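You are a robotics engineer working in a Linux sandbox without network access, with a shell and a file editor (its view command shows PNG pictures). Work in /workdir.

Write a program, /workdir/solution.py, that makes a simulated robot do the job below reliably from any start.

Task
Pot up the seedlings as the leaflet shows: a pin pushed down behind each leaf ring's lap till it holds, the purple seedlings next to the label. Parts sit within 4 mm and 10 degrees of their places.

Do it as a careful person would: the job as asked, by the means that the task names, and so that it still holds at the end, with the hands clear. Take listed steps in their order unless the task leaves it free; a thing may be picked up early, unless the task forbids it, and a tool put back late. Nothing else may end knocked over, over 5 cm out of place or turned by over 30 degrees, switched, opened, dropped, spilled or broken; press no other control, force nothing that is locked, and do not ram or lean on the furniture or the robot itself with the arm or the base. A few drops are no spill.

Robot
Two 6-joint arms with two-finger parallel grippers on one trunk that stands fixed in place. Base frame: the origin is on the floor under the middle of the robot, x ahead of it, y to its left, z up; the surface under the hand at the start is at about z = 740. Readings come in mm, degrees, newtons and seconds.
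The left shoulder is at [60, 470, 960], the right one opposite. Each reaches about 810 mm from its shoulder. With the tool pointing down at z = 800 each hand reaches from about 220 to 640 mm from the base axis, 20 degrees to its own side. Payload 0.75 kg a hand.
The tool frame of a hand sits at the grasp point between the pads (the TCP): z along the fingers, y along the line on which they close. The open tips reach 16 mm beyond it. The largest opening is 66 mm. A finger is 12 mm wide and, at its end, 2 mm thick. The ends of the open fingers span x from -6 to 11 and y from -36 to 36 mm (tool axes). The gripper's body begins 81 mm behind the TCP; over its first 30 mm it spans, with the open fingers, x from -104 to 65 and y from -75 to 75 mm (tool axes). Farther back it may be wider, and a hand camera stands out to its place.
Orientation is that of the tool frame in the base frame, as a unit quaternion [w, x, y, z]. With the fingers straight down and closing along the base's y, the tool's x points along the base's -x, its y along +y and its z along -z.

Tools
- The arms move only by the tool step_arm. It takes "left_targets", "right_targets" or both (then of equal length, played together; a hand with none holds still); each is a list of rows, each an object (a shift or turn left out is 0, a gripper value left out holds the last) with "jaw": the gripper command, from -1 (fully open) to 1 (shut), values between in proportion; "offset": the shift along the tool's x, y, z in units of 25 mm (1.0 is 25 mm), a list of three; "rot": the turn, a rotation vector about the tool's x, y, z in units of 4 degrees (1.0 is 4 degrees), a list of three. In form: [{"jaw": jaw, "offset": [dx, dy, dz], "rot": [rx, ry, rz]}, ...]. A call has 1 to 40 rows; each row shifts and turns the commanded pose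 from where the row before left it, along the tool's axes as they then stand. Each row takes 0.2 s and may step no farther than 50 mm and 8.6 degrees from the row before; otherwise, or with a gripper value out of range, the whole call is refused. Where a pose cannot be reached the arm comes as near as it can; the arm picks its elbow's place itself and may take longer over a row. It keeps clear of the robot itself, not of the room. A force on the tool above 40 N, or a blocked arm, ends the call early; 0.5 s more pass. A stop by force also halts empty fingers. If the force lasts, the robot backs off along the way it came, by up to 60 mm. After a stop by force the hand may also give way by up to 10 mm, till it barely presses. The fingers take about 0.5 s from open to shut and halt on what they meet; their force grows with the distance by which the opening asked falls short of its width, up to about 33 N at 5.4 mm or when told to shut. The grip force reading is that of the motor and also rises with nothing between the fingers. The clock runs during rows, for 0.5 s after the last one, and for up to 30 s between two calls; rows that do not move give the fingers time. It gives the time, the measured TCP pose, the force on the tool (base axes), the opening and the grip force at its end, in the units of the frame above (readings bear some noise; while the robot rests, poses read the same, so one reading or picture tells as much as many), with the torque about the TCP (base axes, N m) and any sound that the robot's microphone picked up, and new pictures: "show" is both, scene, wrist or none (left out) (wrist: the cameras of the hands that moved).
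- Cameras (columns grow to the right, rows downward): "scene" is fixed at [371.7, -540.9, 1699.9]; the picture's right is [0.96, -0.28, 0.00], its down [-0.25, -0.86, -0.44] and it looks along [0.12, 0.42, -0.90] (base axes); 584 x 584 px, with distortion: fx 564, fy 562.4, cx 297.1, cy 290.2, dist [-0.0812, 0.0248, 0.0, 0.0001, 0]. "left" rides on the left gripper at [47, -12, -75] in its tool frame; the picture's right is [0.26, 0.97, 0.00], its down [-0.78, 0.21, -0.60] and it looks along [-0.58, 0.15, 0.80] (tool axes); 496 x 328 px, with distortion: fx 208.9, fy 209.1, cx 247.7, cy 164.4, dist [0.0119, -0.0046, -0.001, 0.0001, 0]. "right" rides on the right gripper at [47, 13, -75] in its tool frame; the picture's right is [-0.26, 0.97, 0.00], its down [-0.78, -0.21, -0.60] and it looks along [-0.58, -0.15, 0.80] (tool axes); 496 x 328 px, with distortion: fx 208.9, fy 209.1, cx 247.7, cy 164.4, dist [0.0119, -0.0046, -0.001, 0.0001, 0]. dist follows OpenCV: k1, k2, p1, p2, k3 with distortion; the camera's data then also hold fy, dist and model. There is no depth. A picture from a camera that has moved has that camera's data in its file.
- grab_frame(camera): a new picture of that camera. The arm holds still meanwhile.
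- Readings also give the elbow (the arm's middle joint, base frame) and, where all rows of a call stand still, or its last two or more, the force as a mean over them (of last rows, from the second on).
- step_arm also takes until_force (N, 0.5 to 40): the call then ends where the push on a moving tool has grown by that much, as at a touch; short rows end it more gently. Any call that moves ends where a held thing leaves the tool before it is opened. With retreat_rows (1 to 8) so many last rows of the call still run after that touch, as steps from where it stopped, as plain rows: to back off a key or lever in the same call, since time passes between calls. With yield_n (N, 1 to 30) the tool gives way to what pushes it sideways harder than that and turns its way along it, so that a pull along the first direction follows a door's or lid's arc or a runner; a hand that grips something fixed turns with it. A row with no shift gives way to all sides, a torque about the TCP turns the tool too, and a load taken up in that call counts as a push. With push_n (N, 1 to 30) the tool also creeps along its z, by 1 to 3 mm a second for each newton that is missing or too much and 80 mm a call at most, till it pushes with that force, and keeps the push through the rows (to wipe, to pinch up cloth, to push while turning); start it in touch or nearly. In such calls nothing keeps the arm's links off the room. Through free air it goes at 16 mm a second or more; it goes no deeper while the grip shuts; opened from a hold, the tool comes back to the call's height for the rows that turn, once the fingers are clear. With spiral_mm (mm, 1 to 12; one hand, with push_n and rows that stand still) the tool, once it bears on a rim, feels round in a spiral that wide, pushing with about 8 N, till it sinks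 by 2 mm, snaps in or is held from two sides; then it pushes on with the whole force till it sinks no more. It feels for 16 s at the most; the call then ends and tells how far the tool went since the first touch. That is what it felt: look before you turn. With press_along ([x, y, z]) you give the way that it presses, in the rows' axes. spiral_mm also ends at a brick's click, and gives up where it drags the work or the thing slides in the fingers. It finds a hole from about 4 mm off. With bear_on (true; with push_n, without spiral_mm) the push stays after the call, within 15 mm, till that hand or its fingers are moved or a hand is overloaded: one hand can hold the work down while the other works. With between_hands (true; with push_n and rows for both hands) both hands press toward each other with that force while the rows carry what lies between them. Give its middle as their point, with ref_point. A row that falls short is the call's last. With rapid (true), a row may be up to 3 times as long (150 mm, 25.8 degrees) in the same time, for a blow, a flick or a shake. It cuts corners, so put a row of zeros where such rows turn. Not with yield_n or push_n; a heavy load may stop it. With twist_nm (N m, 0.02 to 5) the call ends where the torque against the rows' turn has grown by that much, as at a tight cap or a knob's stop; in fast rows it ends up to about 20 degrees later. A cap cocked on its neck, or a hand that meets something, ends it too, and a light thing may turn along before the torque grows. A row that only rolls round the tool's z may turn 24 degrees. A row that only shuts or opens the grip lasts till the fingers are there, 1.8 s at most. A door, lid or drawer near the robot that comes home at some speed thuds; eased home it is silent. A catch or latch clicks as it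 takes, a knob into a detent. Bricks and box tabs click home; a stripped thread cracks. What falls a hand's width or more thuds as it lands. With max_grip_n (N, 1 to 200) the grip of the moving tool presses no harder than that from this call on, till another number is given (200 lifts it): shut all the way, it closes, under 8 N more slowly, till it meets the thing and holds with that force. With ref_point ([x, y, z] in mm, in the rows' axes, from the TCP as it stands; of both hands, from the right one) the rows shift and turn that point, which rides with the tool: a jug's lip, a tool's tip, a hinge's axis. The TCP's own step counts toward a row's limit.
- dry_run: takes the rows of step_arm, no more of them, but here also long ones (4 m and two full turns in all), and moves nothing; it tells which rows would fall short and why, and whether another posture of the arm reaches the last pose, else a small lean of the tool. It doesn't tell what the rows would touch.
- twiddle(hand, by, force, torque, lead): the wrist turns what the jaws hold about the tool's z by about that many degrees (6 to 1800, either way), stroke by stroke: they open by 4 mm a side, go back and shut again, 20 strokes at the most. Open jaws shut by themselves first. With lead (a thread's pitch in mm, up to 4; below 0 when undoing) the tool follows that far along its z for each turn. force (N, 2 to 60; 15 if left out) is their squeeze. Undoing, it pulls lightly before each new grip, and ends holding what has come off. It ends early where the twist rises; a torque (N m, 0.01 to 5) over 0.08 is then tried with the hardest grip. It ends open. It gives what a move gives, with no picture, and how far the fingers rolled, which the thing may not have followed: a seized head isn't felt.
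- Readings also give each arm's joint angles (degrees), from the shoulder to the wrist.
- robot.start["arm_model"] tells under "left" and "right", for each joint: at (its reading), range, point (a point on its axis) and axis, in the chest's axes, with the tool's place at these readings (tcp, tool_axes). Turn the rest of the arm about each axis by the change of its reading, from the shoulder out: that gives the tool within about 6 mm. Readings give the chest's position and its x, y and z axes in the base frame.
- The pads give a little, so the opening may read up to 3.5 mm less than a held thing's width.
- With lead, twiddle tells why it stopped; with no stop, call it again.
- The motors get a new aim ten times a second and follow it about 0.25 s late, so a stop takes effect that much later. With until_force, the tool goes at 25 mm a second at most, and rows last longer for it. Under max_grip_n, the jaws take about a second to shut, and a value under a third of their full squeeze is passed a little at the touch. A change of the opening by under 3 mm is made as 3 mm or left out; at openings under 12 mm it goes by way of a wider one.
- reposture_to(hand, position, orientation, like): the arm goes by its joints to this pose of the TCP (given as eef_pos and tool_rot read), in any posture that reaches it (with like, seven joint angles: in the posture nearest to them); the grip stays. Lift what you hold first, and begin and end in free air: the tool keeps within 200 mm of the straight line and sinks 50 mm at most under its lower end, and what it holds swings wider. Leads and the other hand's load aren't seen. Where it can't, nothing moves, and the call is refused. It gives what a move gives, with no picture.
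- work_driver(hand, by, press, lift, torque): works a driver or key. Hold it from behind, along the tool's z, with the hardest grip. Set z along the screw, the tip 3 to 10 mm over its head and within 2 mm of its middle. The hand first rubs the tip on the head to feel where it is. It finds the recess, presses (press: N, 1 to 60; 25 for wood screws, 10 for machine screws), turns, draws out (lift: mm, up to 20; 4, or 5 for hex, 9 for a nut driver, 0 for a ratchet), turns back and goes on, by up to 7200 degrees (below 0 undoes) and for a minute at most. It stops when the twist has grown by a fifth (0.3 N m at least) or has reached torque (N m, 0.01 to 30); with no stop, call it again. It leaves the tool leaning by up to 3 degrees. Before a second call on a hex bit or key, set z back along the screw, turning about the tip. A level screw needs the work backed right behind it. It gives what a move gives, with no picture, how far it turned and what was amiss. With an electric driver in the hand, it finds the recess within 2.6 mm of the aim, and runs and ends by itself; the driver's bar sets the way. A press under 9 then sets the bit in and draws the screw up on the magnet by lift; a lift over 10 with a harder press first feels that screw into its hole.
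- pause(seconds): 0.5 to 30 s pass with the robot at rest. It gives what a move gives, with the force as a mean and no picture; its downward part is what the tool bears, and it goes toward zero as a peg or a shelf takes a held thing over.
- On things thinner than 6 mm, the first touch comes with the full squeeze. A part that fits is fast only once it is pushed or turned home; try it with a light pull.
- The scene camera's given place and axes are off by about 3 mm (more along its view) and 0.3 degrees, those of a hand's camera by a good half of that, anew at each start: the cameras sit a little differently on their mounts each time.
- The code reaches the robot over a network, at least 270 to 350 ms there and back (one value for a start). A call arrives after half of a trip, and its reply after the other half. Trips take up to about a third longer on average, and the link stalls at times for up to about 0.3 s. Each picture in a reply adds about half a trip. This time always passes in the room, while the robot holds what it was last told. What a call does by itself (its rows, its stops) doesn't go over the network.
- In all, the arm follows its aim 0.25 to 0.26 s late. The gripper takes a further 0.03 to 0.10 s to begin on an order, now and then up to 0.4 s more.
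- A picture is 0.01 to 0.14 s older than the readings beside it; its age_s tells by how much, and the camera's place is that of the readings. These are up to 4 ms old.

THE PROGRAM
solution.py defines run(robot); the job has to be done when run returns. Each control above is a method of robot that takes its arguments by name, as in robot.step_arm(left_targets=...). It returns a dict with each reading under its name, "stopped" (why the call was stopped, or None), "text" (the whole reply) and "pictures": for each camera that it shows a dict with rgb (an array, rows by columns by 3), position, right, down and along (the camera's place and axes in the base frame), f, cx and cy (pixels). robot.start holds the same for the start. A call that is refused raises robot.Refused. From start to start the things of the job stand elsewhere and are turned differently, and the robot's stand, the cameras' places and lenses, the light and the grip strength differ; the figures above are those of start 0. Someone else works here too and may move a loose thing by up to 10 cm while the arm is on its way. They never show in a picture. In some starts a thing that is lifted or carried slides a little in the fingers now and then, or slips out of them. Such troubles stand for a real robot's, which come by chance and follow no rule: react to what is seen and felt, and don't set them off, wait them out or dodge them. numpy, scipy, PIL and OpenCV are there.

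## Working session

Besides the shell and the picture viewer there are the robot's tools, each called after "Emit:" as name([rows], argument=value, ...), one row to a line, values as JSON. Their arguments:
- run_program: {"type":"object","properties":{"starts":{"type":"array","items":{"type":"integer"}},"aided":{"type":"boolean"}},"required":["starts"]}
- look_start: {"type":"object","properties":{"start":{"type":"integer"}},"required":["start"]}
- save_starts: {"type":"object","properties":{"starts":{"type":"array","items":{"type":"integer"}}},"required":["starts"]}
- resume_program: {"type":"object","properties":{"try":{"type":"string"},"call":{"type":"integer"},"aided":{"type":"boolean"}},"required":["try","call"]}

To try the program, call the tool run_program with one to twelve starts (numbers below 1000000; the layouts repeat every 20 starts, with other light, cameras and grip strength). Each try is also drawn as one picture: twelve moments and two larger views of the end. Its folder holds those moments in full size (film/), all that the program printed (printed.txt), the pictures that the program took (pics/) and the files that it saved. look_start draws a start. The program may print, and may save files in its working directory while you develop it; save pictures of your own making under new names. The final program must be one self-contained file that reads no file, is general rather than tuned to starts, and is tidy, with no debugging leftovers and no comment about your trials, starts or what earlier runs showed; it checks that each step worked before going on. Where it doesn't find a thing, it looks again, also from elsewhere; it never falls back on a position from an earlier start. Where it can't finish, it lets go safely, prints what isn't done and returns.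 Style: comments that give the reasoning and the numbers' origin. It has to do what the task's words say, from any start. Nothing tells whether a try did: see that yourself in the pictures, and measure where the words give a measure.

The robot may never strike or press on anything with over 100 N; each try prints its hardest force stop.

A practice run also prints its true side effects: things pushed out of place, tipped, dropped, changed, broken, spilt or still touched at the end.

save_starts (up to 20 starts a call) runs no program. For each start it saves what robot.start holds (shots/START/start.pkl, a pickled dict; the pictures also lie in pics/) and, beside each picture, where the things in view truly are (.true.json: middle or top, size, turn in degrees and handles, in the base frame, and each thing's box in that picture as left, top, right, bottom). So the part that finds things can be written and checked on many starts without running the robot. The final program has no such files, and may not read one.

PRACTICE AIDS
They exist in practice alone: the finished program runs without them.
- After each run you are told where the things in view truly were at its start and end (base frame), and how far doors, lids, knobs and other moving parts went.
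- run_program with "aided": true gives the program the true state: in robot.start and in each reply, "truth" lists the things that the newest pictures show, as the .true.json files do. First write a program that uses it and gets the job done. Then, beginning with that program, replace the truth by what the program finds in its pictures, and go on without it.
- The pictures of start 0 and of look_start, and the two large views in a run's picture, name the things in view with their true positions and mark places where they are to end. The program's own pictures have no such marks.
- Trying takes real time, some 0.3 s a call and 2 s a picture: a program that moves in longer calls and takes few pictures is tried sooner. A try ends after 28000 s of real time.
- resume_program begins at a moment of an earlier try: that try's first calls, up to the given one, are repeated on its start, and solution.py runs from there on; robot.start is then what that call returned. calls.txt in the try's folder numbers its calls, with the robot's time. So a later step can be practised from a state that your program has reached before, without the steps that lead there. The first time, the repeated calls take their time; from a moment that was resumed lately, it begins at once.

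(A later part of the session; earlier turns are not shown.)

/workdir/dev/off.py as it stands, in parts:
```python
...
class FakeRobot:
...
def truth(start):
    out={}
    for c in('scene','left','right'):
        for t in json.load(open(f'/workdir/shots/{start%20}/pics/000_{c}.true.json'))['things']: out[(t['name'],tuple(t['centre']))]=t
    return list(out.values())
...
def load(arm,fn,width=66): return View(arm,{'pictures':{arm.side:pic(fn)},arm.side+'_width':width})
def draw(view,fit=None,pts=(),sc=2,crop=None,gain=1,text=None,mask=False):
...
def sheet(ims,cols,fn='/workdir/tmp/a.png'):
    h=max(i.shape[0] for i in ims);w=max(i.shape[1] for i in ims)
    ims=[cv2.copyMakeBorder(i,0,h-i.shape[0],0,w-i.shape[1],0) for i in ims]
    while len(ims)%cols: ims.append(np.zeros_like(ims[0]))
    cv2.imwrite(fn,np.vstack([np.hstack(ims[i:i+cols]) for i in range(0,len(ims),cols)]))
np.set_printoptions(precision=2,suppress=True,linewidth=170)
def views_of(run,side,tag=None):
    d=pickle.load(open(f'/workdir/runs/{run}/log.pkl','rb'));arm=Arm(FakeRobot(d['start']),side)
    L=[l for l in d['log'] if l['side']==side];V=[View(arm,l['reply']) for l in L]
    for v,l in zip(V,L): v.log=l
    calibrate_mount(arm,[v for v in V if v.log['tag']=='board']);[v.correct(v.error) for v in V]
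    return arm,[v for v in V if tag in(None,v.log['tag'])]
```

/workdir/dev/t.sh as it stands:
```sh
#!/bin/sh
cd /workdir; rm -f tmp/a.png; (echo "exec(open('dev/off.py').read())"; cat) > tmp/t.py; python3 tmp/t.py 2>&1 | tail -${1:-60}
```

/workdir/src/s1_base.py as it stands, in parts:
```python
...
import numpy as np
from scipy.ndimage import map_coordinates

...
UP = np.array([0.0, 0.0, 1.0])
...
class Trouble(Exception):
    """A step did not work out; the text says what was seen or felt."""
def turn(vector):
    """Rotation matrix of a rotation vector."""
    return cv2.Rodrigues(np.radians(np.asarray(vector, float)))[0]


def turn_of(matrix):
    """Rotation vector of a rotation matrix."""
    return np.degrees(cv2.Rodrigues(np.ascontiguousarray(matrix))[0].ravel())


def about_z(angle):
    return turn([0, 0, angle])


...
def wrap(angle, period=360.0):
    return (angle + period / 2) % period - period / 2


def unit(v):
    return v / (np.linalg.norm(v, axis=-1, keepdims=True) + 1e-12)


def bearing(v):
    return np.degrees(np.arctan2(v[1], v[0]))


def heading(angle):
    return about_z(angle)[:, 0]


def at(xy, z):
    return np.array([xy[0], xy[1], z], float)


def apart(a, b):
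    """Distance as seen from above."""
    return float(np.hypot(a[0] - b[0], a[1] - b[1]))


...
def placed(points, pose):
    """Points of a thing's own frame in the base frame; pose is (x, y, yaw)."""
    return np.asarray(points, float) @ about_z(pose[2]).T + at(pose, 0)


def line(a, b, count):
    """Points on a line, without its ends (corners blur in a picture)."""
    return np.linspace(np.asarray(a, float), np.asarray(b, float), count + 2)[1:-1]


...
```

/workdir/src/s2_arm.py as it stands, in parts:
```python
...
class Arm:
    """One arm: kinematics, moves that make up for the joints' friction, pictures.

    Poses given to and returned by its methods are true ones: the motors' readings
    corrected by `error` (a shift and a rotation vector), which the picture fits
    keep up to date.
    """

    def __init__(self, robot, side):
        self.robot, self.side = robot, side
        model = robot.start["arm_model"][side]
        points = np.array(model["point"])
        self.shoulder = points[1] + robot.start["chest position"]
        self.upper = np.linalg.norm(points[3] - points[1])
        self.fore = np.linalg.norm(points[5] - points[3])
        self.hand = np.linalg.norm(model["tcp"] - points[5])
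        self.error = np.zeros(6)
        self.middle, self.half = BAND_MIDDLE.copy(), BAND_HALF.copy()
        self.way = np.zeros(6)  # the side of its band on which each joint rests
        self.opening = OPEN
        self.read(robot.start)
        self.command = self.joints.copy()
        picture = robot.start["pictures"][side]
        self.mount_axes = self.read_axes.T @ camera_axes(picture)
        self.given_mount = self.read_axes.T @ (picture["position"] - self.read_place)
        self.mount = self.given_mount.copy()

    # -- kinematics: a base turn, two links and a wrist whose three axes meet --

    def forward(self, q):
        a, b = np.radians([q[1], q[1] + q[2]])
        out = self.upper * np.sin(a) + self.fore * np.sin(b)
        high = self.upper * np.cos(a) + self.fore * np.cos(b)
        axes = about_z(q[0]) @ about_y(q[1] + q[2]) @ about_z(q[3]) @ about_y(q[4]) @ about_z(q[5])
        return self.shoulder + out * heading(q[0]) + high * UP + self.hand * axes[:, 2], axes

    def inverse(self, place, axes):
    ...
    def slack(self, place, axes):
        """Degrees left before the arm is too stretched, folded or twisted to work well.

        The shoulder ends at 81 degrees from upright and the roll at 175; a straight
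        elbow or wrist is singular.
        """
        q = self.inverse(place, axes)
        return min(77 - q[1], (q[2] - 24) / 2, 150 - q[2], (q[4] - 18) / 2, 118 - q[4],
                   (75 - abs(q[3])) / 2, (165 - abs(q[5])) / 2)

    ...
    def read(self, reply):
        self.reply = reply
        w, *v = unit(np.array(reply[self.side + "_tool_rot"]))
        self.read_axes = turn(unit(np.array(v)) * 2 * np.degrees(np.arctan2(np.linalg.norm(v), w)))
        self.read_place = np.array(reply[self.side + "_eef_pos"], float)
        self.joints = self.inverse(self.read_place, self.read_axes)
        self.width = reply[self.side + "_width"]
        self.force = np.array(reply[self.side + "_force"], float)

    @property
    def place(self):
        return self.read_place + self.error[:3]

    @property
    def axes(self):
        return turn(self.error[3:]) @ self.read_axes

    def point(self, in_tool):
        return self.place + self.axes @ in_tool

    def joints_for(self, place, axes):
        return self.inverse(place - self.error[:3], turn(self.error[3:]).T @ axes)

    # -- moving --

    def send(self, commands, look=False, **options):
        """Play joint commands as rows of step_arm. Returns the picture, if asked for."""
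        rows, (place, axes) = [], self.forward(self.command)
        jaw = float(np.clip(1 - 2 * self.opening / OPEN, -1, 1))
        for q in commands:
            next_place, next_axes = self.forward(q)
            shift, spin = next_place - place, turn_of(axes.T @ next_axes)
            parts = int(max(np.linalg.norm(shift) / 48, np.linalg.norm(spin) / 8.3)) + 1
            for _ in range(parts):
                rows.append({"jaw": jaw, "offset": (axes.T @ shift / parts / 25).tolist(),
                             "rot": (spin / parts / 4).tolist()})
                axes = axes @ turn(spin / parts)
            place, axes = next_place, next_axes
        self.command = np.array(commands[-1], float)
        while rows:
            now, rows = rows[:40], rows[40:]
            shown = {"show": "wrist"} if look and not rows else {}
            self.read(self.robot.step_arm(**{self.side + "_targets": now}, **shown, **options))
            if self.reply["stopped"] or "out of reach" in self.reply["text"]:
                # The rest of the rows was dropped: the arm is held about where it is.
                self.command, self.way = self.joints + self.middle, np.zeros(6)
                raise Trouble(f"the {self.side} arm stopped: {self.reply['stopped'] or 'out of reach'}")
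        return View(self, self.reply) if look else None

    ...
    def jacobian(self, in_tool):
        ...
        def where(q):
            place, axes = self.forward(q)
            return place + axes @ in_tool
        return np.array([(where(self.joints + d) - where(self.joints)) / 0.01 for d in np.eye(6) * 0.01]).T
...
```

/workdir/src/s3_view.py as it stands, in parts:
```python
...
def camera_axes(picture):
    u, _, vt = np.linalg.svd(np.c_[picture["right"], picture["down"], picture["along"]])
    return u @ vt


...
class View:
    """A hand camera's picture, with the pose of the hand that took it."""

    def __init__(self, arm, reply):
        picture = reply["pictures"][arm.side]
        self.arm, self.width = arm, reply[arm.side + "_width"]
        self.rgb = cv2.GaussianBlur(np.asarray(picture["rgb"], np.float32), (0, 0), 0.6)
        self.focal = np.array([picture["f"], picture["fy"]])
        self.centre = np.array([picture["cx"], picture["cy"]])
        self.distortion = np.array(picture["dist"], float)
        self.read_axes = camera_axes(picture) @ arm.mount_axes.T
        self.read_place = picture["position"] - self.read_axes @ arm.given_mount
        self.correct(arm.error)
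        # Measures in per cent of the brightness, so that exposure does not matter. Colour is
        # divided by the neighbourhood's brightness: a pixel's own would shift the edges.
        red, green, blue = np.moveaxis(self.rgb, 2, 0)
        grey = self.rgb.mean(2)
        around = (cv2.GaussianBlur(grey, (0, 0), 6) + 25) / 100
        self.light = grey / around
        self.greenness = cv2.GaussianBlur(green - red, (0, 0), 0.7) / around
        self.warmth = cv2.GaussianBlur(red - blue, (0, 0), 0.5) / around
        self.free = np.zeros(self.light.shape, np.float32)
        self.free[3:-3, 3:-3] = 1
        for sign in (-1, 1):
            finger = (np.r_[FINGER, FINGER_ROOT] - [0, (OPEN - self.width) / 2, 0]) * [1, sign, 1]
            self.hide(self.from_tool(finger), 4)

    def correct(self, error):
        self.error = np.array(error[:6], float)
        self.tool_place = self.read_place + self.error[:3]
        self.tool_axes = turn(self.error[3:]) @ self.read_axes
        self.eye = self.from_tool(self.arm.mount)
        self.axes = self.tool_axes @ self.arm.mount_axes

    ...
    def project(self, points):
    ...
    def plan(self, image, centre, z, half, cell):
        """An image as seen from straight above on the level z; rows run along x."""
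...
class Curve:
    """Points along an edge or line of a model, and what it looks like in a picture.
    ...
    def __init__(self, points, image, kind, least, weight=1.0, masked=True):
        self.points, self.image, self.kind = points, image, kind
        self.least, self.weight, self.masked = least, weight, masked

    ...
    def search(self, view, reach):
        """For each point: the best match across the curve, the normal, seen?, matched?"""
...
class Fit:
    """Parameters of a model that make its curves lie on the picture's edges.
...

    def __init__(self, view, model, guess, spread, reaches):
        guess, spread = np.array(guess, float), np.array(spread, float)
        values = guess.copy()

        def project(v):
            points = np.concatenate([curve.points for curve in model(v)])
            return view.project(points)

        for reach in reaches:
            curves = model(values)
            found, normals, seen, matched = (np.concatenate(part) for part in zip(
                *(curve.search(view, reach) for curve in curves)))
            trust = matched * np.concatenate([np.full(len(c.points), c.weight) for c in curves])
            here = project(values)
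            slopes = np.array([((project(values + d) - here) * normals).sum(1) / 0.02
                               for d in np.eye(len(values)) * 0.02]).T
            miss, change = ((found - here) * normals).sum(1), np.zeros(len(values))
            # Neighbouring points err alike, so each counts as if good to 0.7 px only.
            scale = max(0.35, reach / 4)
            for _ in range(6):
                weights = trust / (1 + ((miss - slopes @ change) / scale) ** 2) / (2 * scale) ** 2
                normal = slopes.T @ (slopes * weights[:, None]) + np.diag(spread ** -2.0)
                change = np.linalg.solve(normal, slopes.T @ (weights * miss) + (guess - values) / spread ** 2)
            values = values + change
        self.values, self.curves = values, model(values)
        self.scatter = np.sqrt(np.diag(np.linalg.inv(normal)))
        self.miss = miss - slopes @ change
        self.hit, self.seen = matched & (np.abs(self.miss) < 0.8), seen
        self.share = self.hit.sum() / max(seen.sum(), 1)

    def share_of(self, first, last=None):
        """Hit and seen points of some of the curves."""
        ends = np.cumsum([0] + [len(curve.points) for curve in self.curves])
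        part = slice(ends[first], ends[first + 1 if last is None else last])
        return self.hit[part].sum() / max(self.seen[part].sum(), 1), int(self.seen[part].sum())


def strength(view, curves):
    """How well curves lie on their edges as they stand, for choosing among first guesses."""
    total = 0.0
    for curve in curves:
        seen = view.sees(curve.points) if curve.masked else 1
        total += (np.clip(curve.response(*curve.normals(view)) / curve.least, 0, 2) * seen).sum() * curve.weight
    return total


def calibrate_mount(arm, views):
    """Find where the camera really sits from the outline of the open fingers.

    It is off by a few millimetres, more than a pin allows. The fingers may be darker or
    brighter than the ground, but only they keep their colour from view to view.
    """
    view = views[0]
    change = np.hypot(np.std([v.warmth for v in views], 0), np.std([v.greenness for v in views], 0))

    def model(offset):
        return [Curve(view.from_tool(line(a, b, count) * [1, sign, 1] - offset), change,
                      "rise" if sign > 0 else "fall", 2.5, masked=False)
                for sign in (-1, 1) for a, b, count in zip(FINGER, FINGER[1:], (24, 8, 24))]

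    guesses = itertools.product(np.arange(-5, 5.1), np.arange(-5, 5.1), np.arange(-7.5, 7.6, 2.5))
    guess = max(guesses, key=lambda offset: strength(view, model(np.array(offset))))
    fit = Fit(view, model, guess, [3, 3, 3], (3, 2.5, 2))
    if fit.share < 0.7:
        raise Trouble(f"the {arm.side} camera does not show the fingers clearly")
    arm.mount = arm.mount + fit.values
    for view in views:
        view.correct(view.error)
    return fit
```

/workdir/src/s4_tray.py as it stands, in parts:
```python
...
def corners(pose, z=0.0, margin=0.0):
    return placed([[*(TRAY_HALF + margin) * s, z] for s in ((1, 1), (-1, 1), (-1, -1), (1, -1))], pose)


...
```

View /workdir/tmp/a.png

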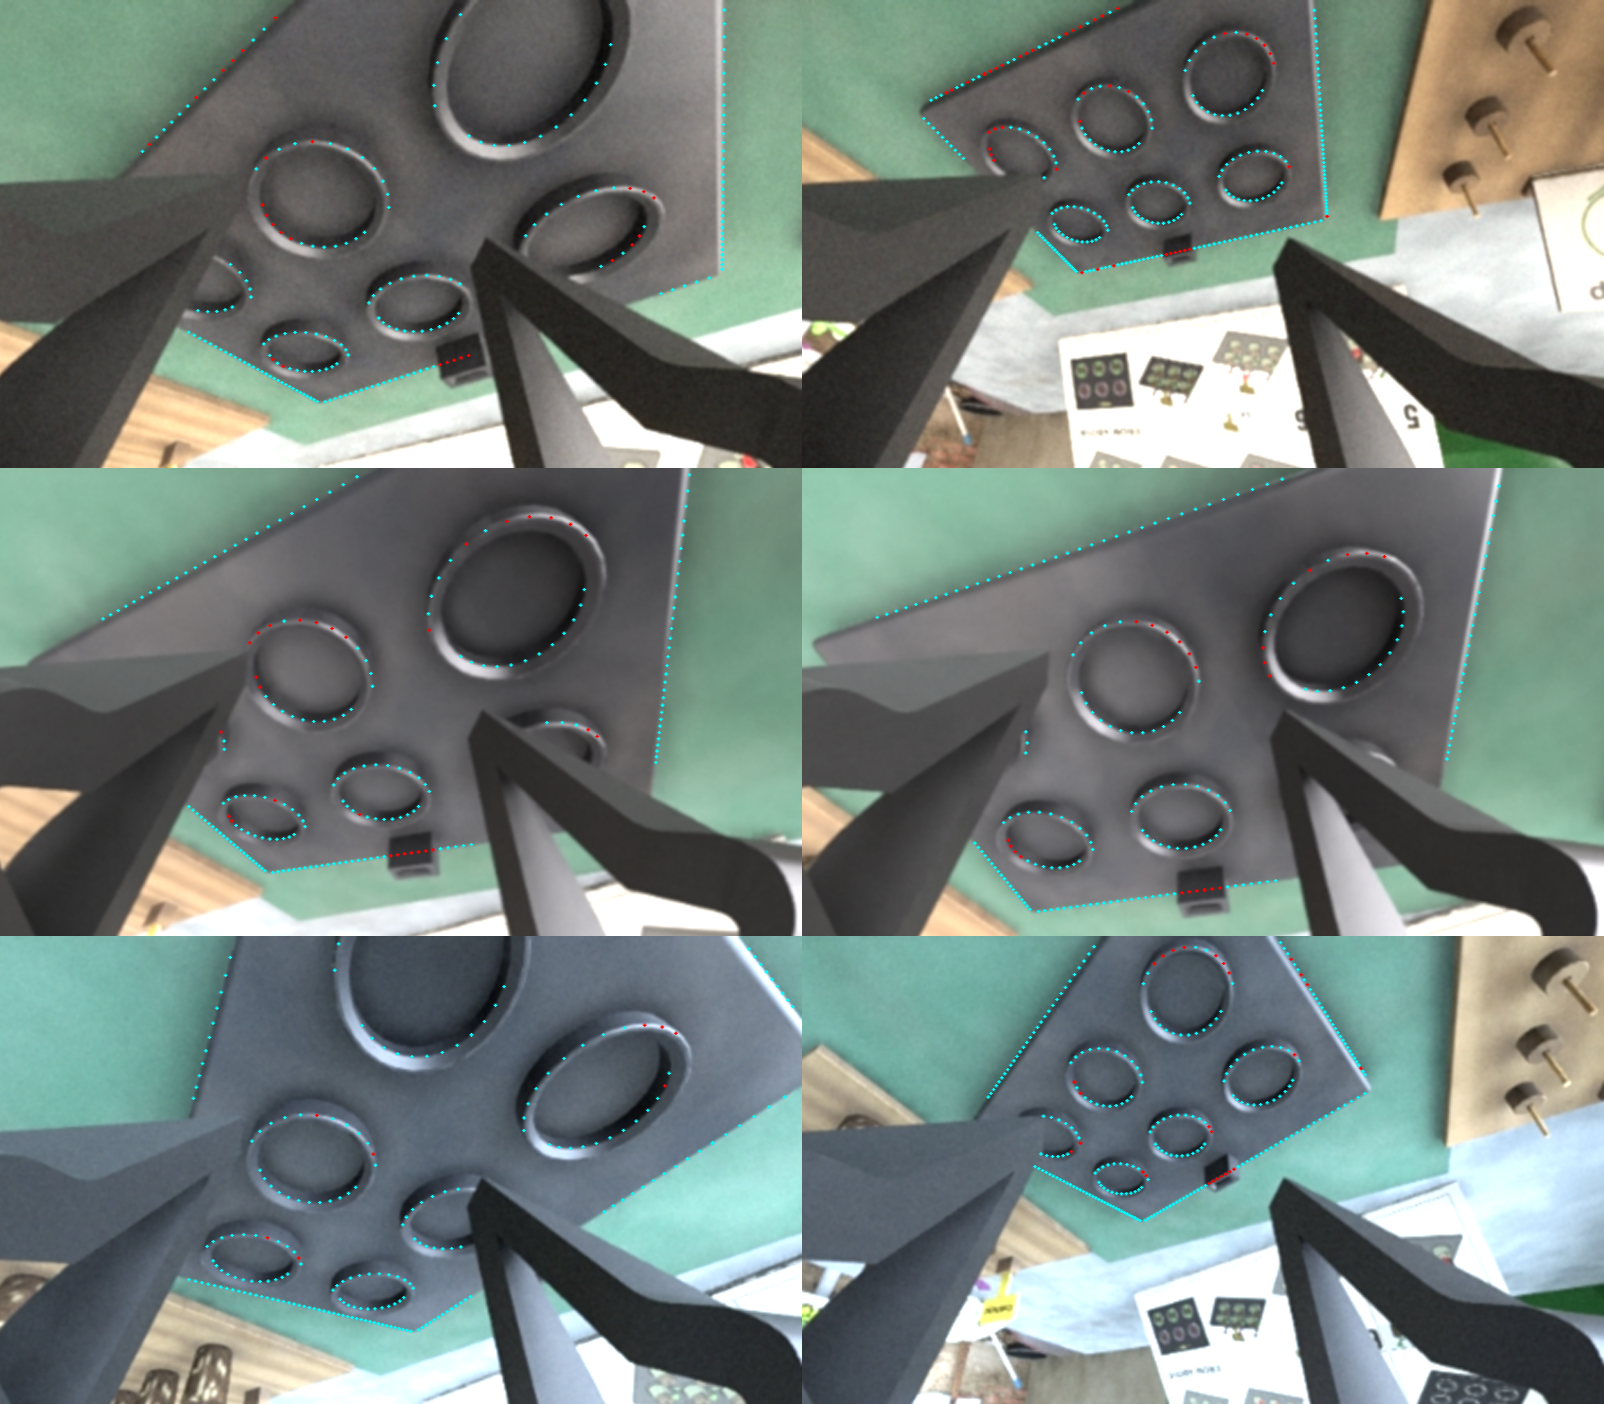

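```bash
cd /workdir && dev/t.sh <<'E'
from scipy.optimize import least_squares
def tray_curves(view,pose,eye,G):
    C=[];c=corners(pose)
    for a,b in zip(c,np.roll(c,-1,0)):
        facing=np.cross(b-a,eye-a)[2]<0
        n=unit(np.cross(b-a,UP))
        C.append(Curve(line(a,b,50)+UP*(TABLE if facing else G[0])+n*G[7 if facing else 8],view.greenness,'rise',3))
    for s in placed(SOCKETS+np.array([[0,G[5],0]]*3+[[0,G[6],0]]*3),pose):
        d=bearing(eye-s)
        C.append(Curve(arc(at(s,G[1]),G[2],d,70,12),view.light,'fall',4))
        C.append(Curve(arc(at(s,G[3]),G[4],d+180,70,12),view.light,'rise',4))
    return C
def seen_as(view,C,e):
    R=turn(e[3:])
    for c in C: c.points=(c.points-view.tool_place-e[:3])@R+view.tool_place
    return C
out=pickle.load(open('tmp/err.pkl','rb'))
G=np.array([752,761.5,23.7,759,20.,0,0,0,0]);D=[]
for (st,side),E in out.items():
    t=[t for t in truth(st) if 'tray' in t['name']][0];pose=(*t['centre'][:2],t['yaw'])
    arm,V=views_of(f'010_start{st}',side,'tray')
    D+=[[st,side,arm,v,pose,e[0]] for v,e in zip(V,E) if e[1]>.75]
print(len(D),sum(len(E) for E in out.values()))
for it in range(3):
    H=np.diag([1e-2]*7+[1e4,1e4]);b=np.zeros(9)
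    for d in D:
        v,pose=d[3],d[4];m=lambda x:seen_as(v,tray_curves(v,pose,v.eye,x[6:]),x[:6])
        f=Fit(v,lambda e:m(np.r_[e,G]),d[5],[6,6,5,3,3,3],(3,2,2));d[5]=f.values;x=np.r_[f.values,G]
        found,N,seen,ok=(np.concatenate(p) for p in zip(*(c.search(v,2) for c in f.curves)))
        P=lambda x:(v.project(np.concatenate([c.points for c in m(x)]))*N).sum(1)
        r=(found*N).sum(1)-P(x);J=np.array([(P(x+e)-P(x))/.02 for e in np.eye(15)*.02]).T;w=ok/(1+(r/.35)**2)
        A=J.T@(J*w[:,None])+np.diag([1e-3]*6+[0]*9);g=J.T@(w*r);K=A[6:,:6]@np.linalg.inv(A[:6,:6])
        H+=A[6:,6:]-K@A[:6,6:];b+=g[6:]-K@g[:6];d.append(f)
    G=G+np.linalg.solve(H,b);print(G,np.mean([d[-1].share for d in D]))
def jac(arm,q):
    p,A=arm.forward(q);return np.array([np.r_[arm.forward(q+d)[0]-p,turn_of(arm.forward(q+d)[1]@A.T)]/.01 for d in np.eye(6)*.01]).T
pickle.dump([(d[0],d[1],d[2].inverse(d[3].read_place,d[3].read_axes),d[5],d[-1].scatter,d[3].log['way'],d[3].log['cmd'],jac(d[2],d[2].inverse(d[3].read_place,d[3].read_axes)),d[3].read_place,d[3].read_axes) for d in D],open('tmp/err2.pkl','wb'))
E
cat > tmp/r.py <<'E'
import pickle,numpy as np
np.set_printoptions(precision=2,suppress=True,linewidth=170)
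D=pickle.load(open('tmp/err2.pkl','rb'))
for key in sorted({d[:2] for d in D}):
    S=[d for d in D if d[:2]==key]
    if len(S)<8: continue
    W=np.array([1,1,1,3,3,3.])
    for name,F in(('const',lambda d:np.eye(6)),('joints',lambda d:d[7]),('j+shift',lambda d:np.c_[d[7],np.eye(6)[:,:3]]),('j+shift+play',lambda d:np.c_[d[7],np.eye(6)[:,:3],d[7]*d[5]]),('j+tool',lambda d:np.c_[d[7],np.eye(6)[:,:3],np.r_[d[9],np.zeros((3,3))],np.r_[np.zeros((3,3)),d[9]][:,:2]])):
        A=np.vstack([F(d)*W[:,None] for d in S]);b=np.concatenate([d[3]*W for d in S])
        x=np.linalg.solve(A.T@A+np.eye(A.shape[1])*1e-3,A.T@b);r=(b-A@x).reshape(-1,6)/W
        print(key,len(S),name,'rms',np.sqrt((r**2).mean(0)),x if name!='const' else '')
E
python3 tmp/r.py
```

```text
91 92
[749.46 759.08  23.72 756.86  20.05   0.02  -0.08  -0.    -0.  ] 0.8889058004502018
[748.54 758.24  23.74 756.11  20.08   0.    -0.14  -0.    -0.01] 0.9218503679528854
[748.17 757.9   23.75 755.82  20.11  -0.02  -0.18  -0.    -0.01] 0.9254042217157233
(3, 'left') 16 const rms [0.73 1.15 0.84 0.36 0.22 0.39] 
(3, 'left') 16 joints rms [0.84 0.7  0.68 0.18 0.18 0.14] [-1.07  0.16  0.68  1.72 -1.98 -1.5 ]
(3, 'left') 16 j+shift rms [0.34 0.3  0.49 0.09 0.09 0.06] [-0.4  -0.03 -0.09  1.65 -1.15 -0.83 -5.92 -2.7  -5.68]
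(3, 'left') 16 j+shift+play rms [0.33 0.31 0.48 0.09 0.09 0.06] [-0.39 -0.03 -0.11  1.65 -1.14 -0.81 -6.01 -2.74 -5.76 -0.   -0.    0.01 -0.01  0.02 -0.03]
(3, 'left') 16 j+tool rms [0.26 0.27 0.51 0.09 0.07 0.05] [-0.35  0.    0.04  1.67 -1.24 -0.79 -5.96 -3.16 -4.14 -0.02 -0.24  0.6   0.04 -0.1 ]
(10, 'left') 15 const rms [1.88 2.31 2.22 1.08 0.85 0.85] 
(10, 'left') 15 joints rms [1.1  0.55 0.71 0.2  0.27 0.12] [-2.24  0.72 -0.17  5.18 -1.66 -6.08]
(10, 'left') 15 j+shift rms [0.43 0.35 0.6  0.12 0.17 0.07] [-0.86  0.17  0.05  5.02 -1.37 -4.67 -9.3  -8.49 -3.98]
(10, 'left') 15 j+shift+play rms [0.44 0.31 0.55 0.12 0.17 0.07] [-0.87  0.17  0.    5.02 -1.32 -4.67 -9.32 -8.37 -4.22 -0.02 -0.    0.03 -0.04  0.   -0.02]
(10, 'left') 15 j+tool rms [0.39 0.34 0.59 0.11 0.14 0.06] [-1.11  0.2  -0.04  4.95 -1.39 -4.88 -7.56 -6.21 -3.65 -0.22 -0.3   0.55 -0.16  0.07]
(12, 'left') 16 const rms [2.06 3.86 2.6  0.64 0.43 0.92] 
(12, 'left') 16 joints rms [1.12 1.74 0.9  0.27 0.42 0.28] [-3.06 -0.29  1.55  5.62 -3.83 -0.17]
(12, 'left') 16 j+shift rms [0.29 0.29 0.55 0.15 0.16 0.08] [ -1.51   0.35  -0.61   5.48  -2.55   1.37 -14.32  -6.42  -5.04]
(12, 'left') 16 j+shift+play rms [0.26 0.29 0.55 0.14 0.17 0.08] [ -1.5    0.37  -0.63   5.47  -2.56   1.38 -14.42  -6.42  -4.93  -0.01   0.01   0.01  -0.02   0.03   0.02]
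(12, 'left') 16 j+tool rms [0.3  0.32 0.52 0.14 0.12 0.08] [ -1.68   0.3   -0.7    5.4   -2.48   1.23 -13.29  -4.79  -6.64  -0.1   -0.1   -0.69  -0.14   0.11]
(15, 'left') 16 const rms [1.6  2.02 2.02 0.24 0.18 0.58] 
(15, 'left') 16 joints rms [0.37 0.36 0.56 0.18 0.11 0.09] [ 1.46  0.31 -0.01 -3.63  0.7  -1.11]
(15, 'left') 16 j+shift rms [0.33 0.42 0.5  0.14 0.07 0.06] [ 1.13  0.21 -0.3  -3.59  1.04 -1.46  1.78  2.56 -2.41]
(15, 'left') 16 j+shift+play rms [0.33 0.42 0.48 0.14 0.07 0.06] [ 1.1   0.2  -0.32 -3.58  1.06 -1.49  1.93  2.72 -2.49  0.01  0.02  0.01  0.01  0.01  0.  ]
(15, 'left') 16 j+tool rms [0.33 0.42 0.49 0.14 0.08 0.06] [ 1.13  0.22 -0.37 -3.58  1.08 -1.46  1.78  2.69 -3.33 -0.08 -0.13 -0.71  0.02  0.02]
```

```bash
cd /workdir && dev/t.sh <<'E'
d=pickle.load(open('runs/010_start3/log.pkl','rb'));r=d['log'][3]['reply']
print(r['left_eef_pos'],r['left_tool_rot'],r['left_joint angles'],{k:v for k,v in r['pictures']['left'].items() if k!='rgb'},list(r.keys()))
ims=[]
for st in(3,15,12):
    arm,V=views_of(f'010_start{st}','right','board')
    ims+=[draw(V[i],sc=1.25) for i in(0,2,4)]
sheet(ims,3)
E
```

```text
[422.8, 64.4, 827.6] [0.017, 0.041, 0.999, -0.001] [48.7, 45.6, 0.0, 63.8, -1.4, 69.1, 44.4] {'position': array([373.4,  56.2, 900.9]), 'right': array([-0.18,  0.98, -0.01]), 'down': array([0.77, 0.14, 0.62]), 'along': array([ 0.61,  0.1 , -0.78]), 'f': 208.9, 'cx': 247.7, 'cy': 164.4, 'fy': 209.1, 'dist': array([ 0.01, -0.  , -0.  ,  0.  ,  0.  ]), 'model': 'radial', 'age_s': 0.091} ['stopped', 'text', 'time', 'left_eef_pos', 'left_tool_rot', 'left_force', 'left_mean force', 'left_torque', 'left_width', 'left_grip_force', 'left_joint angles', 'left_elbow', 'right_eef_pos', 'right_tool_rot', 'right_force', 'right_mean force', 'right_torque', 'right_width',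 'right_grip_force', 'right_joint angles', 'right_elbow', "left joints allow a turn about the tool's z of", 'chest position', 'chest axes', 'truth', 'pictures']
```

View /workdir/tmp/a.png

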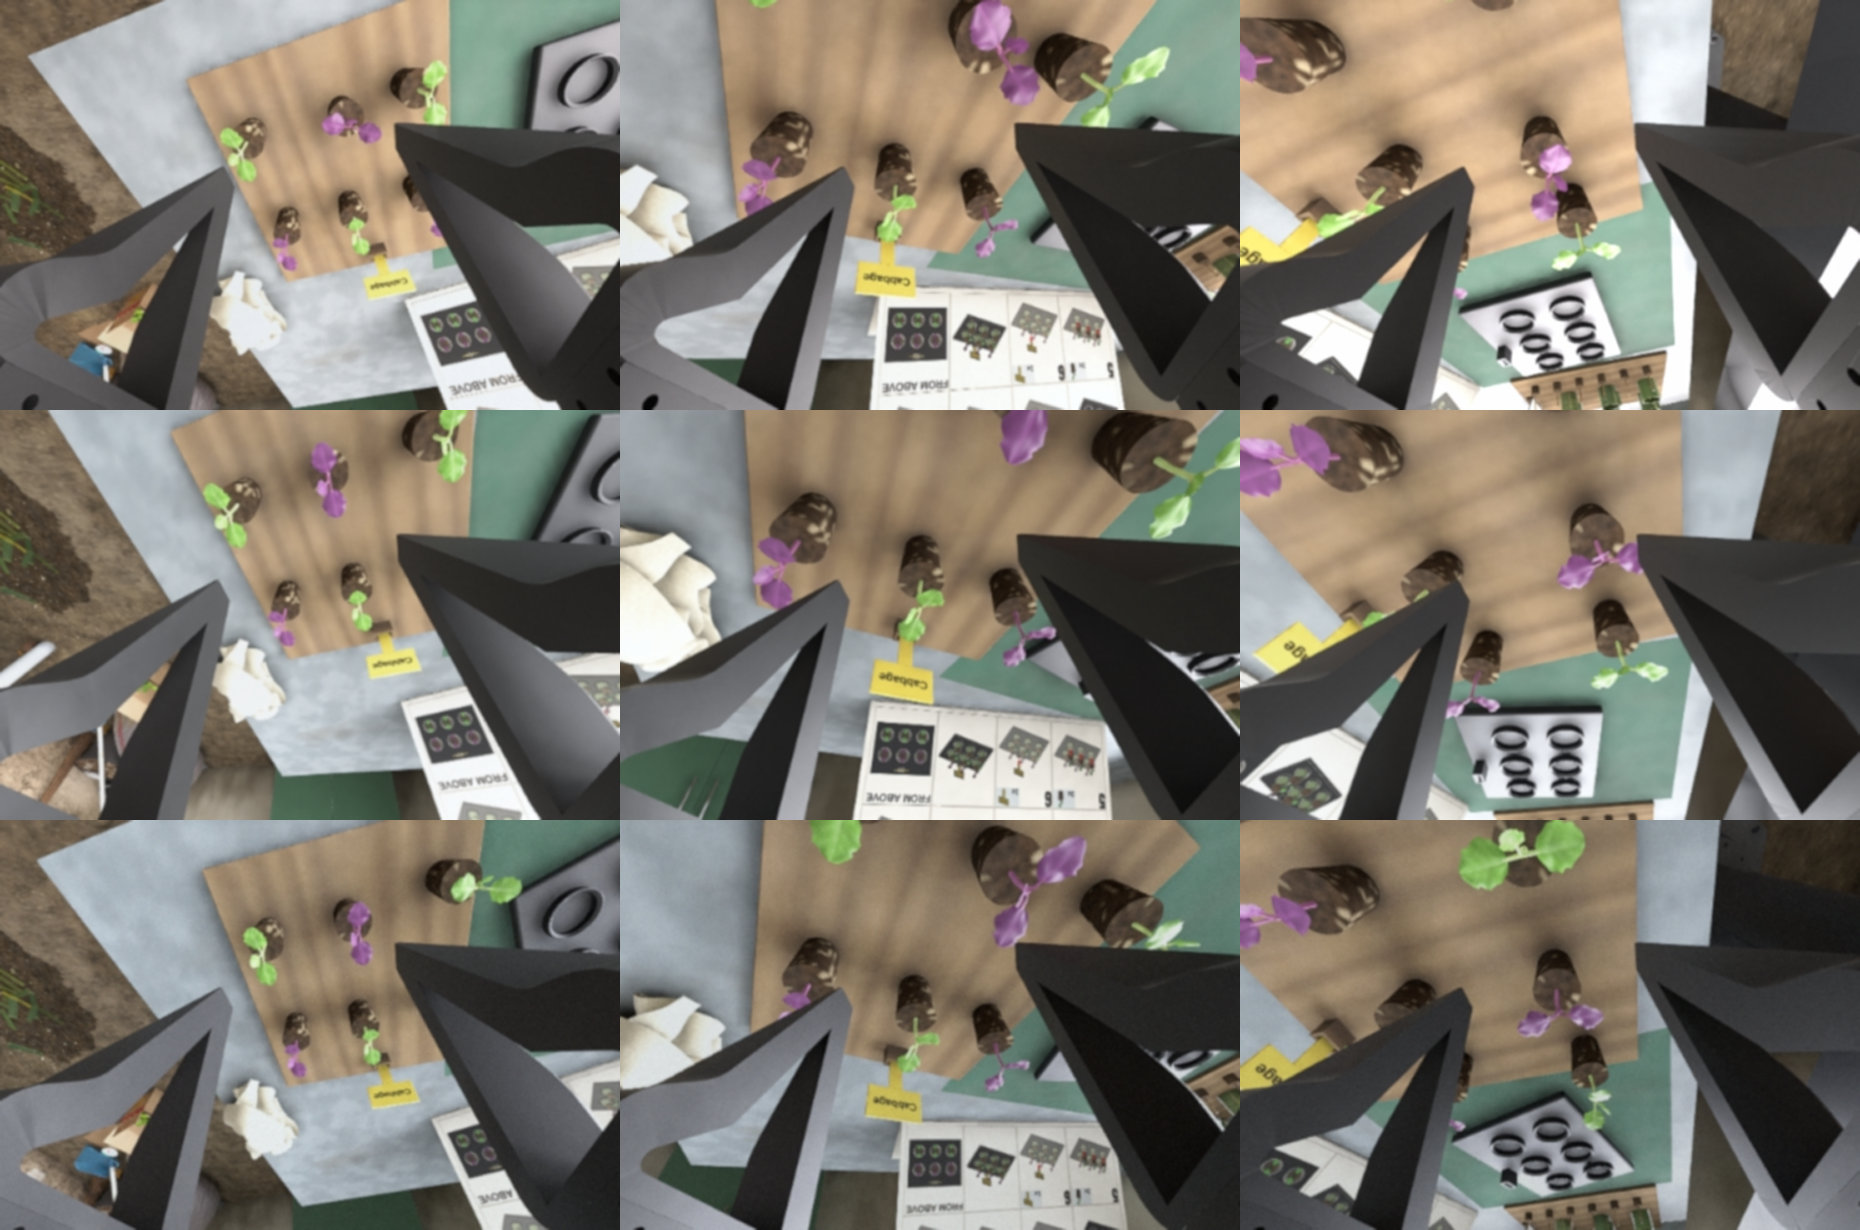

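```bash
cd /workdir && python3 - <<'E'
s=open('src/s2_arm.py').read()
s=s.replace('''    Poses given to and returned by its methods are true ones: the motors' readings
    corrected by `error` (a shift and a rotation vector), which the picture fits
    keep up to date.
''','''    Poses given to and returned by its methods are true ones: the motors' readings
    corrected by `error` (an offset for each joint and a shift), which `calibrate`
    finds from pictures of the tray.
''')
s=s.replace("self.error = np.zeros(6)","self.error = np.zeros(9)")
old=s[s.index("        picture = robot.start"):s.index("    # -- kinematics")]
new='''        picture, (place, axes) = robot.start["pictures"][side], self.forward(self.joints)
        self.mount_axes = axes.T @ camera_axes(picture)
        self.mount = axes.T @ (picture["position"] - place)

'''
s=s.replace(old,new)
s=s.replace("        q = self.inverse(place, axes)\n        return min(77","        q = self.joints_for(place, axes)\n        return min(77")
old=s[s.index("        self.read_axes = turn(unit"):s.index("    # -- moving --")]
new='''        axes = turn(unit(np.array(v)) * 2 * np.degrees(np.arctan2(np.linalg.norm(v), w)))
        self.joints = self.inverse(np.array(reply[self.side + "_eef_pos"]), axes)
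        self.width = reply[self.side + "_width"]
        self.force = np.array(reply[self.side + "_force"], float)

    def pose_at(self, joints, error=None):
        error = self.error if error is None else error
        place, axes = self.forward(joints + error[:6])
        return place + error[6:], axes

    def joints_for(self, place, axes):
        return self.inverse(place - self.error[6:], axes) - self.error[:6]

    @property
    def place(self):
        return self.pose_at(self.joints)[0]

    @property
    def axes(self):
        return self.pose_at(self.joints)[1]

    def point(self, in_tool):
        return self.place + self.axes @ in_tool

'''
s=s.replace(old,new)
s=s.replace("            place, axes = self.forward(q)\n            return place + axes @ in_tool","            place, axes = self.pose_at(q)\n            return place + axes @ in_tool")
s=s.replace("View(self, self.reply) if look","View(self) if look")
open('src/s2_arm.py','w').write(s)

s=open('src/s3_view.py').read()
s=s.replace('''    def __init__(self, arm, reply):
        picture = reply["pictures"][arm.side]
        self.arm, self.width = arm, reply[arm.side + "_width"]
''','''    def __init__(self, arm):
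        picture = arm.reply["pictures"][arm.side]
        self.arm, self.joints, self.width = arm, arm.joints, arm.width
''')
old=s[s.index("        self.read_axes = camera_axes"):s.index("        # Measures in per cent")]
s=s.replace(old,"        self.correct()\n")
old=s[s.index("    def correct(self, error):"):s.index("        self.eye = ")]
s=s.replace(old,'''    def correct(self):
        """Place the camera by what is now known of the arm."""
        self.tool_place, self.tool_axes = self.arm.pose_at(self.joints)
''')
s=s.replace("        view.correct(view.error)","        view.correct()")
s=s.replace('''def strength(view, curves):''','''def shifted(curves, pivot, lift, tilt_x, tilt_y):
    """Curves of a model that is raised and tilted about a point."""
    axes = turn([tilt_x, tilt_y, 0])
    for curve in curves:
        curve.points = (curve.points - pivot) @ axes.T + pivot + lift * UP
    return curves


def peaks(score, count, gap):
    """Indices of the highest places of a map, at least `gap` cells apart."""
    top = (score == maximum_filter(score, gap)) & np.isfinite(score)
    return sorted(zip(*np.nonzero(top)), key=lambda index: -score[index])[:count]


def local_mean(image, seen, kernel, least):
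    """Mean of the seen cells under a kernel; NaN where under `least` of them are seen."""
    kernel, seen = kernel.astype(np.float32) / kernel.sum(), seen.astype(np.float32)
    total, part = (cv2.filter2D(a, -1, kernel, borderType=cv2.BORDER_CONSTANT) for a in (image * seen, seen))
    return np.where(part > least, total / np.maximum(part, 1e-6), np.nan)


def strength(view, curves):''')
open('src/s3_view.py','w').write(s)
s=open('src/s1_base.py').read().replace('from scipy.ndimage import map_coordinates','from scipy.ndimage import map_coordinates, maximum_filter\nfrom scipy.optimize import least_squares');open('src/s1_base.py','w').write(s)

s=open('dev/off.py').read()
s=s[:s.index('def views_of')]+'''def view_of(arm,reply): arm.read(reply);return View(arm)
def views_of(run,side,tag=None):
    d=pickle.load(open(f'/workdir/runs/{run}/log.pkl','rb'));arm=Arm(FakeRobot(d['start']),side)
    L=[l for l in d['log'] if l['side']==side];V=[view_of(arm,l['reply']) for l in L]
    for v,l in zip(V,L): v.log=l
    calibrate_mount(arm,V)
    return arm,[v for v in V if tag in(None,v.log['tag'])]
'''
open('dev/off.py','w').write(s)
E
cat > src/s4_tray.py <<'E'
# ---------------------------------------------------------------------------
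# The tray. Its frame: x along the rows, y from the front toward the label.
# The sizes of all things were measured in hand camera pictures.
# ---------------------------------------------------------------------------
TABLE = 740.0
FLOOR = TABLE + 8  # the tray's plate and both boards are this high
COLLAR = FLOOR + 10
TRAY_HALF = np.array([115.0, 90.0])
SOCKETS = np.array([[x, y, 0.0] for y in (25, -45) for x in (70, 0, -70)])  # label's row first
SLOT = np.array([0.0, 75.0, TABLE + 34])


def corners(pose, z=0.0):
    return placed([[*TRAY_HALF * s, z] for s in ((1, 1), (-1, 1), (-1, -1), (1, -1))], pose)


def arc(centre, radius, middle, half, count):
    a = np.radians(middle + np.linspace(-half, half, count))
    return np.asarray(centre, float) + radius * np.c_[np.cos(a), np.sin(a), 0 * a]


def tray_curves(view, values):
    """The plate's outline on the green mat, and the tops of the collars' dark walls."""
    curves, outline = [], corners(values[:3])
    for a, b in zip(outline, np.roll(outline, -1, 0)):
        side_seen = np.cross(b - a, view.eye - a)[2] < 0
        curves.append(Curve(line(a, b, 50) + UP * (TABLE if side_seen else FLOOR), view.greenness, "rise", 3))
    for socket in placed(SOCKETS, values[:3]):
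        near = bearing(view.eye - socket)
        curves.append(Curve(arc(at(socket, COLLAR), 23.75, near, 70, 12), view.light, "fall", 4))
        curves.append(Curve(arc(at(socket, COLLAR - 2.2), 20.1, near + 180, 70, 12), view.light, "rise", 4))
    return shifted(curves, at(values, FLOOR), *values[3:])


def fit_tray(view, pose, rough):
    """Values: x, y, yaw, and how far the tray seems raised and tilted. None if it isn't there.

    `rough` allows for an arm that is not calibrated yet.
    """
    level = [15, 4, 4] if rough else [1.5, 0.4, 0.4]
    fit = Fit(view, lambda v: tray_curves(view, v)[:4], [*pose, 0, 0, 0], [15, 15, 5, *level],
              (20, 14, 8, 4) if rough else (10, 6, 4))
    fit = Fit(view, lambda v: tray_curves(view, v), [*pose, 0, 0, 0], [30, 30, 10, *level], (5, 3, 2, 2), fit.values)
    (outline, outline_seen), (collars, collars_seen) = fit.share_of(0, 4), fit.share_of(4, 16)
    good = outline > 0.5 and outline_seen > 25 and (collars > 0.5 or collars_seen < 10 and not rough)
    return fit if good and fit.scatter[:2].max() < 1.5 else None


def search_tray(view, rough=False):
    """Look all over a picture for a grey rectangle of the tray's size with green round it."""
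    cell = 5.0
    green, seen, grid = view.plan(view.greenness, (470, 40), FLOOR, 350, cell)
    neutral = np.median(view.greenness[view.free == 0])  # the fingers are as grey as the tray
    green = green - neutral
    x, y = np.meshgrid(*[np.arange(-34, 35) * cell] * 2, indexing="ij")
    yaws, scores = np.arange(0, 180, 5), []
    for yaw in yaws:
        (c, s, _) = heading(yaw)
        outside = np.maximum(np.abs(c * x + s * y) - TRAY_HALF[0], np.abs(c * y - s * x) - TRAY_HALF[1])
        scores.append(local_mean(np.clip(green, 0, 30), seen, (outside > 3) & (outside < 22), 0.3)
                      - local_mean(np.minimum(np.abs(green), 30), seen, outside < -3, 0.4))
    fits = [fit_tray(view, (*grid[i, j, :2], yaws[k] - flip), rough)
            for k, i, j in peaks(np.nan_to_num(np.array(scores), nan=-np.inf), 3, 7) for flip in (0, 180)]
    return max(filter(None, fits), key=lambda fit: fit.hit.sum(), default=None)


def calibrate(arm, sightings, tray=None):
    """Fit the joints' offsets to (view, fit) pairs of the resting tray; returns its pose.

    With `tray` given, that pose is taken as known, which ties this arm to the other one.
    """
    measured = []  # the hand's pose in the tray's frame
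    for view, fit in sightings:
        x, y, yaw, lift, tilt_x, tilt_y = fit.values
        axes = turn([tilt_x, tilt_y, 0]) @ about_z(yaw)
        measured.append((view.joints, axes.T @ (fit.tool_place - [x, y, FLOOR + lift]), axes.T @ fit.tool_axes))
    first = sightings[-1][1].values[:3] if tray is None else tray

    def misses(v):
        error, pose = v[:9], v[9:]
        parts = []
        for joints, place, axes in measured:
            true_place, true_axes = arm.pose_at(joints, error)
            parts += [(placed(place, pose) + FLOOR * UP - true_place) / 0.6,
                      turn_of(about_z(pose[2]) @ axes @ true_axes.T) / 0.15]
        # As the robot's description says, the readings are some degrees off but only some
        # millimetres at the tips.
        parts += [error / [1.5, 0.5, 0.7, 4, 2, 3, 20, 20, 20],
                  (arm.pose_at(joints, error)[0] - arm.forward(joints)[0]) / 8,
                  (pose - first) / (100 if tray is None else 0.1)]
        return np.concatenate(parts)

    solution = least_squares(misses, np.r_[arm.error, first], loss="soft_l1", f_scale=1.5)
    arm.error = solution.x[:9]
    for view, _ in sightings:
        view.correct()
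    return solution.x[9:], np.abs(solution.fun[:6 * len(measured)]).reshape(-1, 6).max(1)


def mat_outline(views, tray):
    """Convex outline of the mat as far as the boards leave it free."""
    cell, votes, looks = 3.0, 0, 0
    for view in views:
        neutral = [np.median(image[view.free == 0]) for image in (view.greenness, view.warmth)]
        green, seen, grid = view.plan(view.greenness - neutral[0], tray, TABLE, 330, cell)
        warm = view.plan(view.warmth - neutral[1], tray, TABLE, 330, cell)[0]
        votes, looks = votes + (seen & (green > 12) & (warm < 0)), looks + seen  # leaves are a warmer green
    mask = cv2.morphologyEx((votes > 0.45 * looks).astype(np.uint8), cv2.MORPH_OPEN, np.ones((3, 3)))
    # Only the pieces that reach up to the tray belong to the mat.
    labels = cv2.connectedComponents(mask)[1]
    beside = (np.abs((grid - at(tray, TABLE)) @ about_z(tray[2]))[..., :2] < TRAY_HALF + 25).all(-1)
    cells = np.isin(labels, labels[beside & (mask > 0)])
    if cells.sum() * cell ** 2 < 30000:
        raise Trouble("the mat under the tray is not seen")
    return cv2.convexHull(grid[cells][:, :2].astype(np.float32))


E
python3 - <<'E'
s=open('/workdir/src/s3_view.py').read()
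s=s.replace('''    def __init__(self, view, model, guess, spread, reaches):
        guess, spread = np.array(guess, float), np.array(spread, float)
        values = guess.copy()
''','''    def __init__(self, view, model, guess, spread, reaches, start=None):
        guess, spread = np.array(guess, float), np.array(spread, float)
        values = guess if start is None else start
        self.tool_place, self.tool_axes = view.tool_place, view.tool_axes
''')
open('/workdir/src/s3_view.py','w').write(s)
E
dev/t.sh <<'E'
import time
ims=[]
for st in(10,3,15,12):
  t=[t for t in truth(st) if 'tray' in t['name']][0];pose=np.array([*t['centre'][:2],t['yaw']]);tray=None
  for side in('left','right'):
    arm,V=views_of(f'010_start{st}',side,'tray');t0=time.time()
    F=[search_tray(v,True) for v in V];t1=time.time()
    print(st,side,'found',''.join('-' if f is None else 'o' if apart(f.values,pose)<40 and abs(wrap(f.values[2]-pose[2]))<10 else 'X' for f in F),round((t1-t0)/len(V),2))
    S=[(v,f) for v,f in zip(V,F) if f]
    for f in F:
        if f: f.values[2]=wrap(f.values[2])
    p,m=calibrate(arm,S[:6],tray);print('  ',arm.error,p-pose,m,round(time.time()-t1,2))
    [v.correct() for v in V];R=np.array([f.values-[*p,0,0,0] for f in (fit_tray(v,p,True) for v in V) if f]);print('   rms',np.sqrt((R**2).mean(0)),len(R))
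    if side=='left':
        tray=p;M=mat_outline(V,p);print('   mat',cv2.minAreaRect(M));ims.append(draw(V[7],pts=[np.concatenate([line(at(a,740),at(b,740),20) for a,b in zip(M[:,0],np.roll(M[:,0],1,0))])],sc=1.2))
sheet(ims,2)
E
```

```text
10 left found ooooo-oooooooooo 0.54
   [-0.59 -0.09  0.17  5.1  -0.86 -4.66 -7.62 -5.91 -6.71] [2.74 5.68 0.22] [0.74 1.06 1.05 0.49 2.3  3.36] 0.15
   rms [0.49 0.4  0.11 0.63 0.13 0.24] 16
   mat ((391.501220703125, 2.0556793212890625), (370.09375, 366.3516845703125), 0.5906572937965393)
10 right found ooo-ooo 0.53
   [ 1.64 -0.02  0.45 -1.75 -1.31 -0.06 10.63  0.65 -4.87] [2.74 5.68 0.21] [0.56 0.7  1.3  1.39 3.88 1.38] 0.11
   rms [0.49 0.44 0.06 0.34 0.27 0.12] 6
3 left found oooooooooooooooo 0.49
   [-0.1   0.22 -0.32  1.59 -1.15 -1.04 -4.75  2.6  -5.12] [3.58 6.59 0.53] [1.13 1.35 1.06 1.43 1.11 1.15] 0.11
   rms [0.65 0.19 0.06 0.44 0.11 0.16] 16
   mat ((443.11993408203125, 4.4052886962890625), (369.7916564941406, 367.88043212890625), 1.0139787197113037)
3 right found --o-ooo 0.43
   [ 0.41 -0.86 -0.14  4.07  3.57  0.01 25.73 -5.19 -9.51] [3.58 6.6  0.53] [1.2  1.71 0.98 1.34] 0.08
   rms [0.79 0.13 0.06 0.51 0.06 0.13] 5
15 left found -o-oooooo-oooooo 0.49
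   [ 0.35  0.25 -0.13 -3.52  0.89 -1.03  6.83  2.52 -1.72] [-1.44 -5.29 -1.2 ] [0.5  0.93 1.36 0.71 1.2  0.69] 0.1
   rms [0.31 0.37 0.09 0.4  0.13 0.1 ] 16
   mat ((438.447998046875, 42.32818603515625), (369.7873840332031, 373.0341491699219), 88.81881713867188)
15 right found oo--ooo 0.5
   [ 0.07 -0.25 -0.14 -2.14  1.27 -0.72 -5.87  2.95 -7.49] [-1.44 -5.29 -1.2 ] [2.21 4.19 1.35 1.38 3.34] 0.08
   rms [0.34 0.74 0.07 0.5  0.35 0.23] 7
12 left found ooooo-oooooooooo 0.49
   [ -0.64   0.08  -0.45   5.6   -2.16   0.63 -12.13  -5.1   -7.48] [6.44 8.61 1.53] [0.53 1.1  1.07 0.69 0.99 2.16] 0.17
   rms [0.47 0.48 0.11 0.53 0.13 0.22] 16
   mat ((493.99285888671875, 105.78721618652344), (370.2229309082031, 371.9873046875), 1.123302698135376)
12 right found ooooooo 0.49
   [ 1.15 -0.06 -0.04  1.67  0.24  0.19 23.84 -4.41 -6.5 ] [6.44 8.61 1.52] [2.62 1.42 1.2  1.48 1.37 1.25] 0.14
   rms [0.5  0.45 0.08 0.63 0.11 0.15] 7
```

```bash
cd /workdir && dev/t.sh <<'E'
ims=[]
for st,side,idx in((10,'left',[5]),(3,'right',[0,1]),(15,'left',[0,2]),(15,'right',[2])):
    t=[t for t in truth(st) if 'tray' in t['name']][0];pose=np.array([*t['centre'][:2],t['yaw']])
    arm,V=views_of(f'010_start{st}',side,'tray')
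    for i in idx:
        v=V[i];calls=[];ft=fit_tray
        def fit_tray(view,p,r): calls.append(np.array(p));return ft(view,p,r)
        search_tray(v,True);fit_tray=ft;f=ft(v,pose,True)
        print(st,side,i,pose,calls[::2],np.median(v.greenness[v.free==0]),f and (f.values,f.share))
        ims.append(draw(v,f,[corners(calls[0],748)],sc=1.2))
sheet(ims,3)
E
```

```text
10 left 5 [408.  19. -91.] [array([405.,  30.,  60.]), array([385.,  20., 155.]), array([400.,  55., 170.])] -2.0689888 (array([405.91,  28.71, -93.25,   3.95,  -0.4 ,   4.57]), np.float64(0.8778625954198473))
3 right 0 [438.  24. -89.] [array([460.,  25.,  25.]), array([445.,   5., 170.]), array([455.,   5.,   0.])] -1.6516824 (array([441.52,  34.02, -87.79,   4.57,  -0.19,  -4.7 ]), np.float64(0.9547738693467337))
3 right 1 [438.  24. -89.] [array([455.,  20.,  90.]), array([715.,  40.,  70.]), array([720.,  50.,  45.])] -1.7073662 None
15 left 0 [456.  43. -99.] [array([495.,  35.,  80.]), array([455.,  35.,  15.]), array([475.,  60., 175.])] -1.4278287 (array([ 453.35,   37.79, -103.61,    4.55,    1.56,   -3.23]), np.float64(0.9343065693430657))
15 left 2 [456.  43. -99.] [array([485.,  70., 170.]), array([485.,  40.,  10.]), array([480.,  60.,   0.])] -1.0536213 (array([ 459.2 ,   37.43, -102.65,    6.38,    1.42,   -3.28]), np.float64(0.9230769230769231))
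15 right 2 [456.  43. -99.] [array([465.,  65.,  75.]), array([480.,  60., 135.]), array([475.,  75.,  10.])] 0.7673081 (array([ 457.23,   42.93, -101.28,    5.61,    2.38,    1.03]), np.float64(0.8654970760233918))
```

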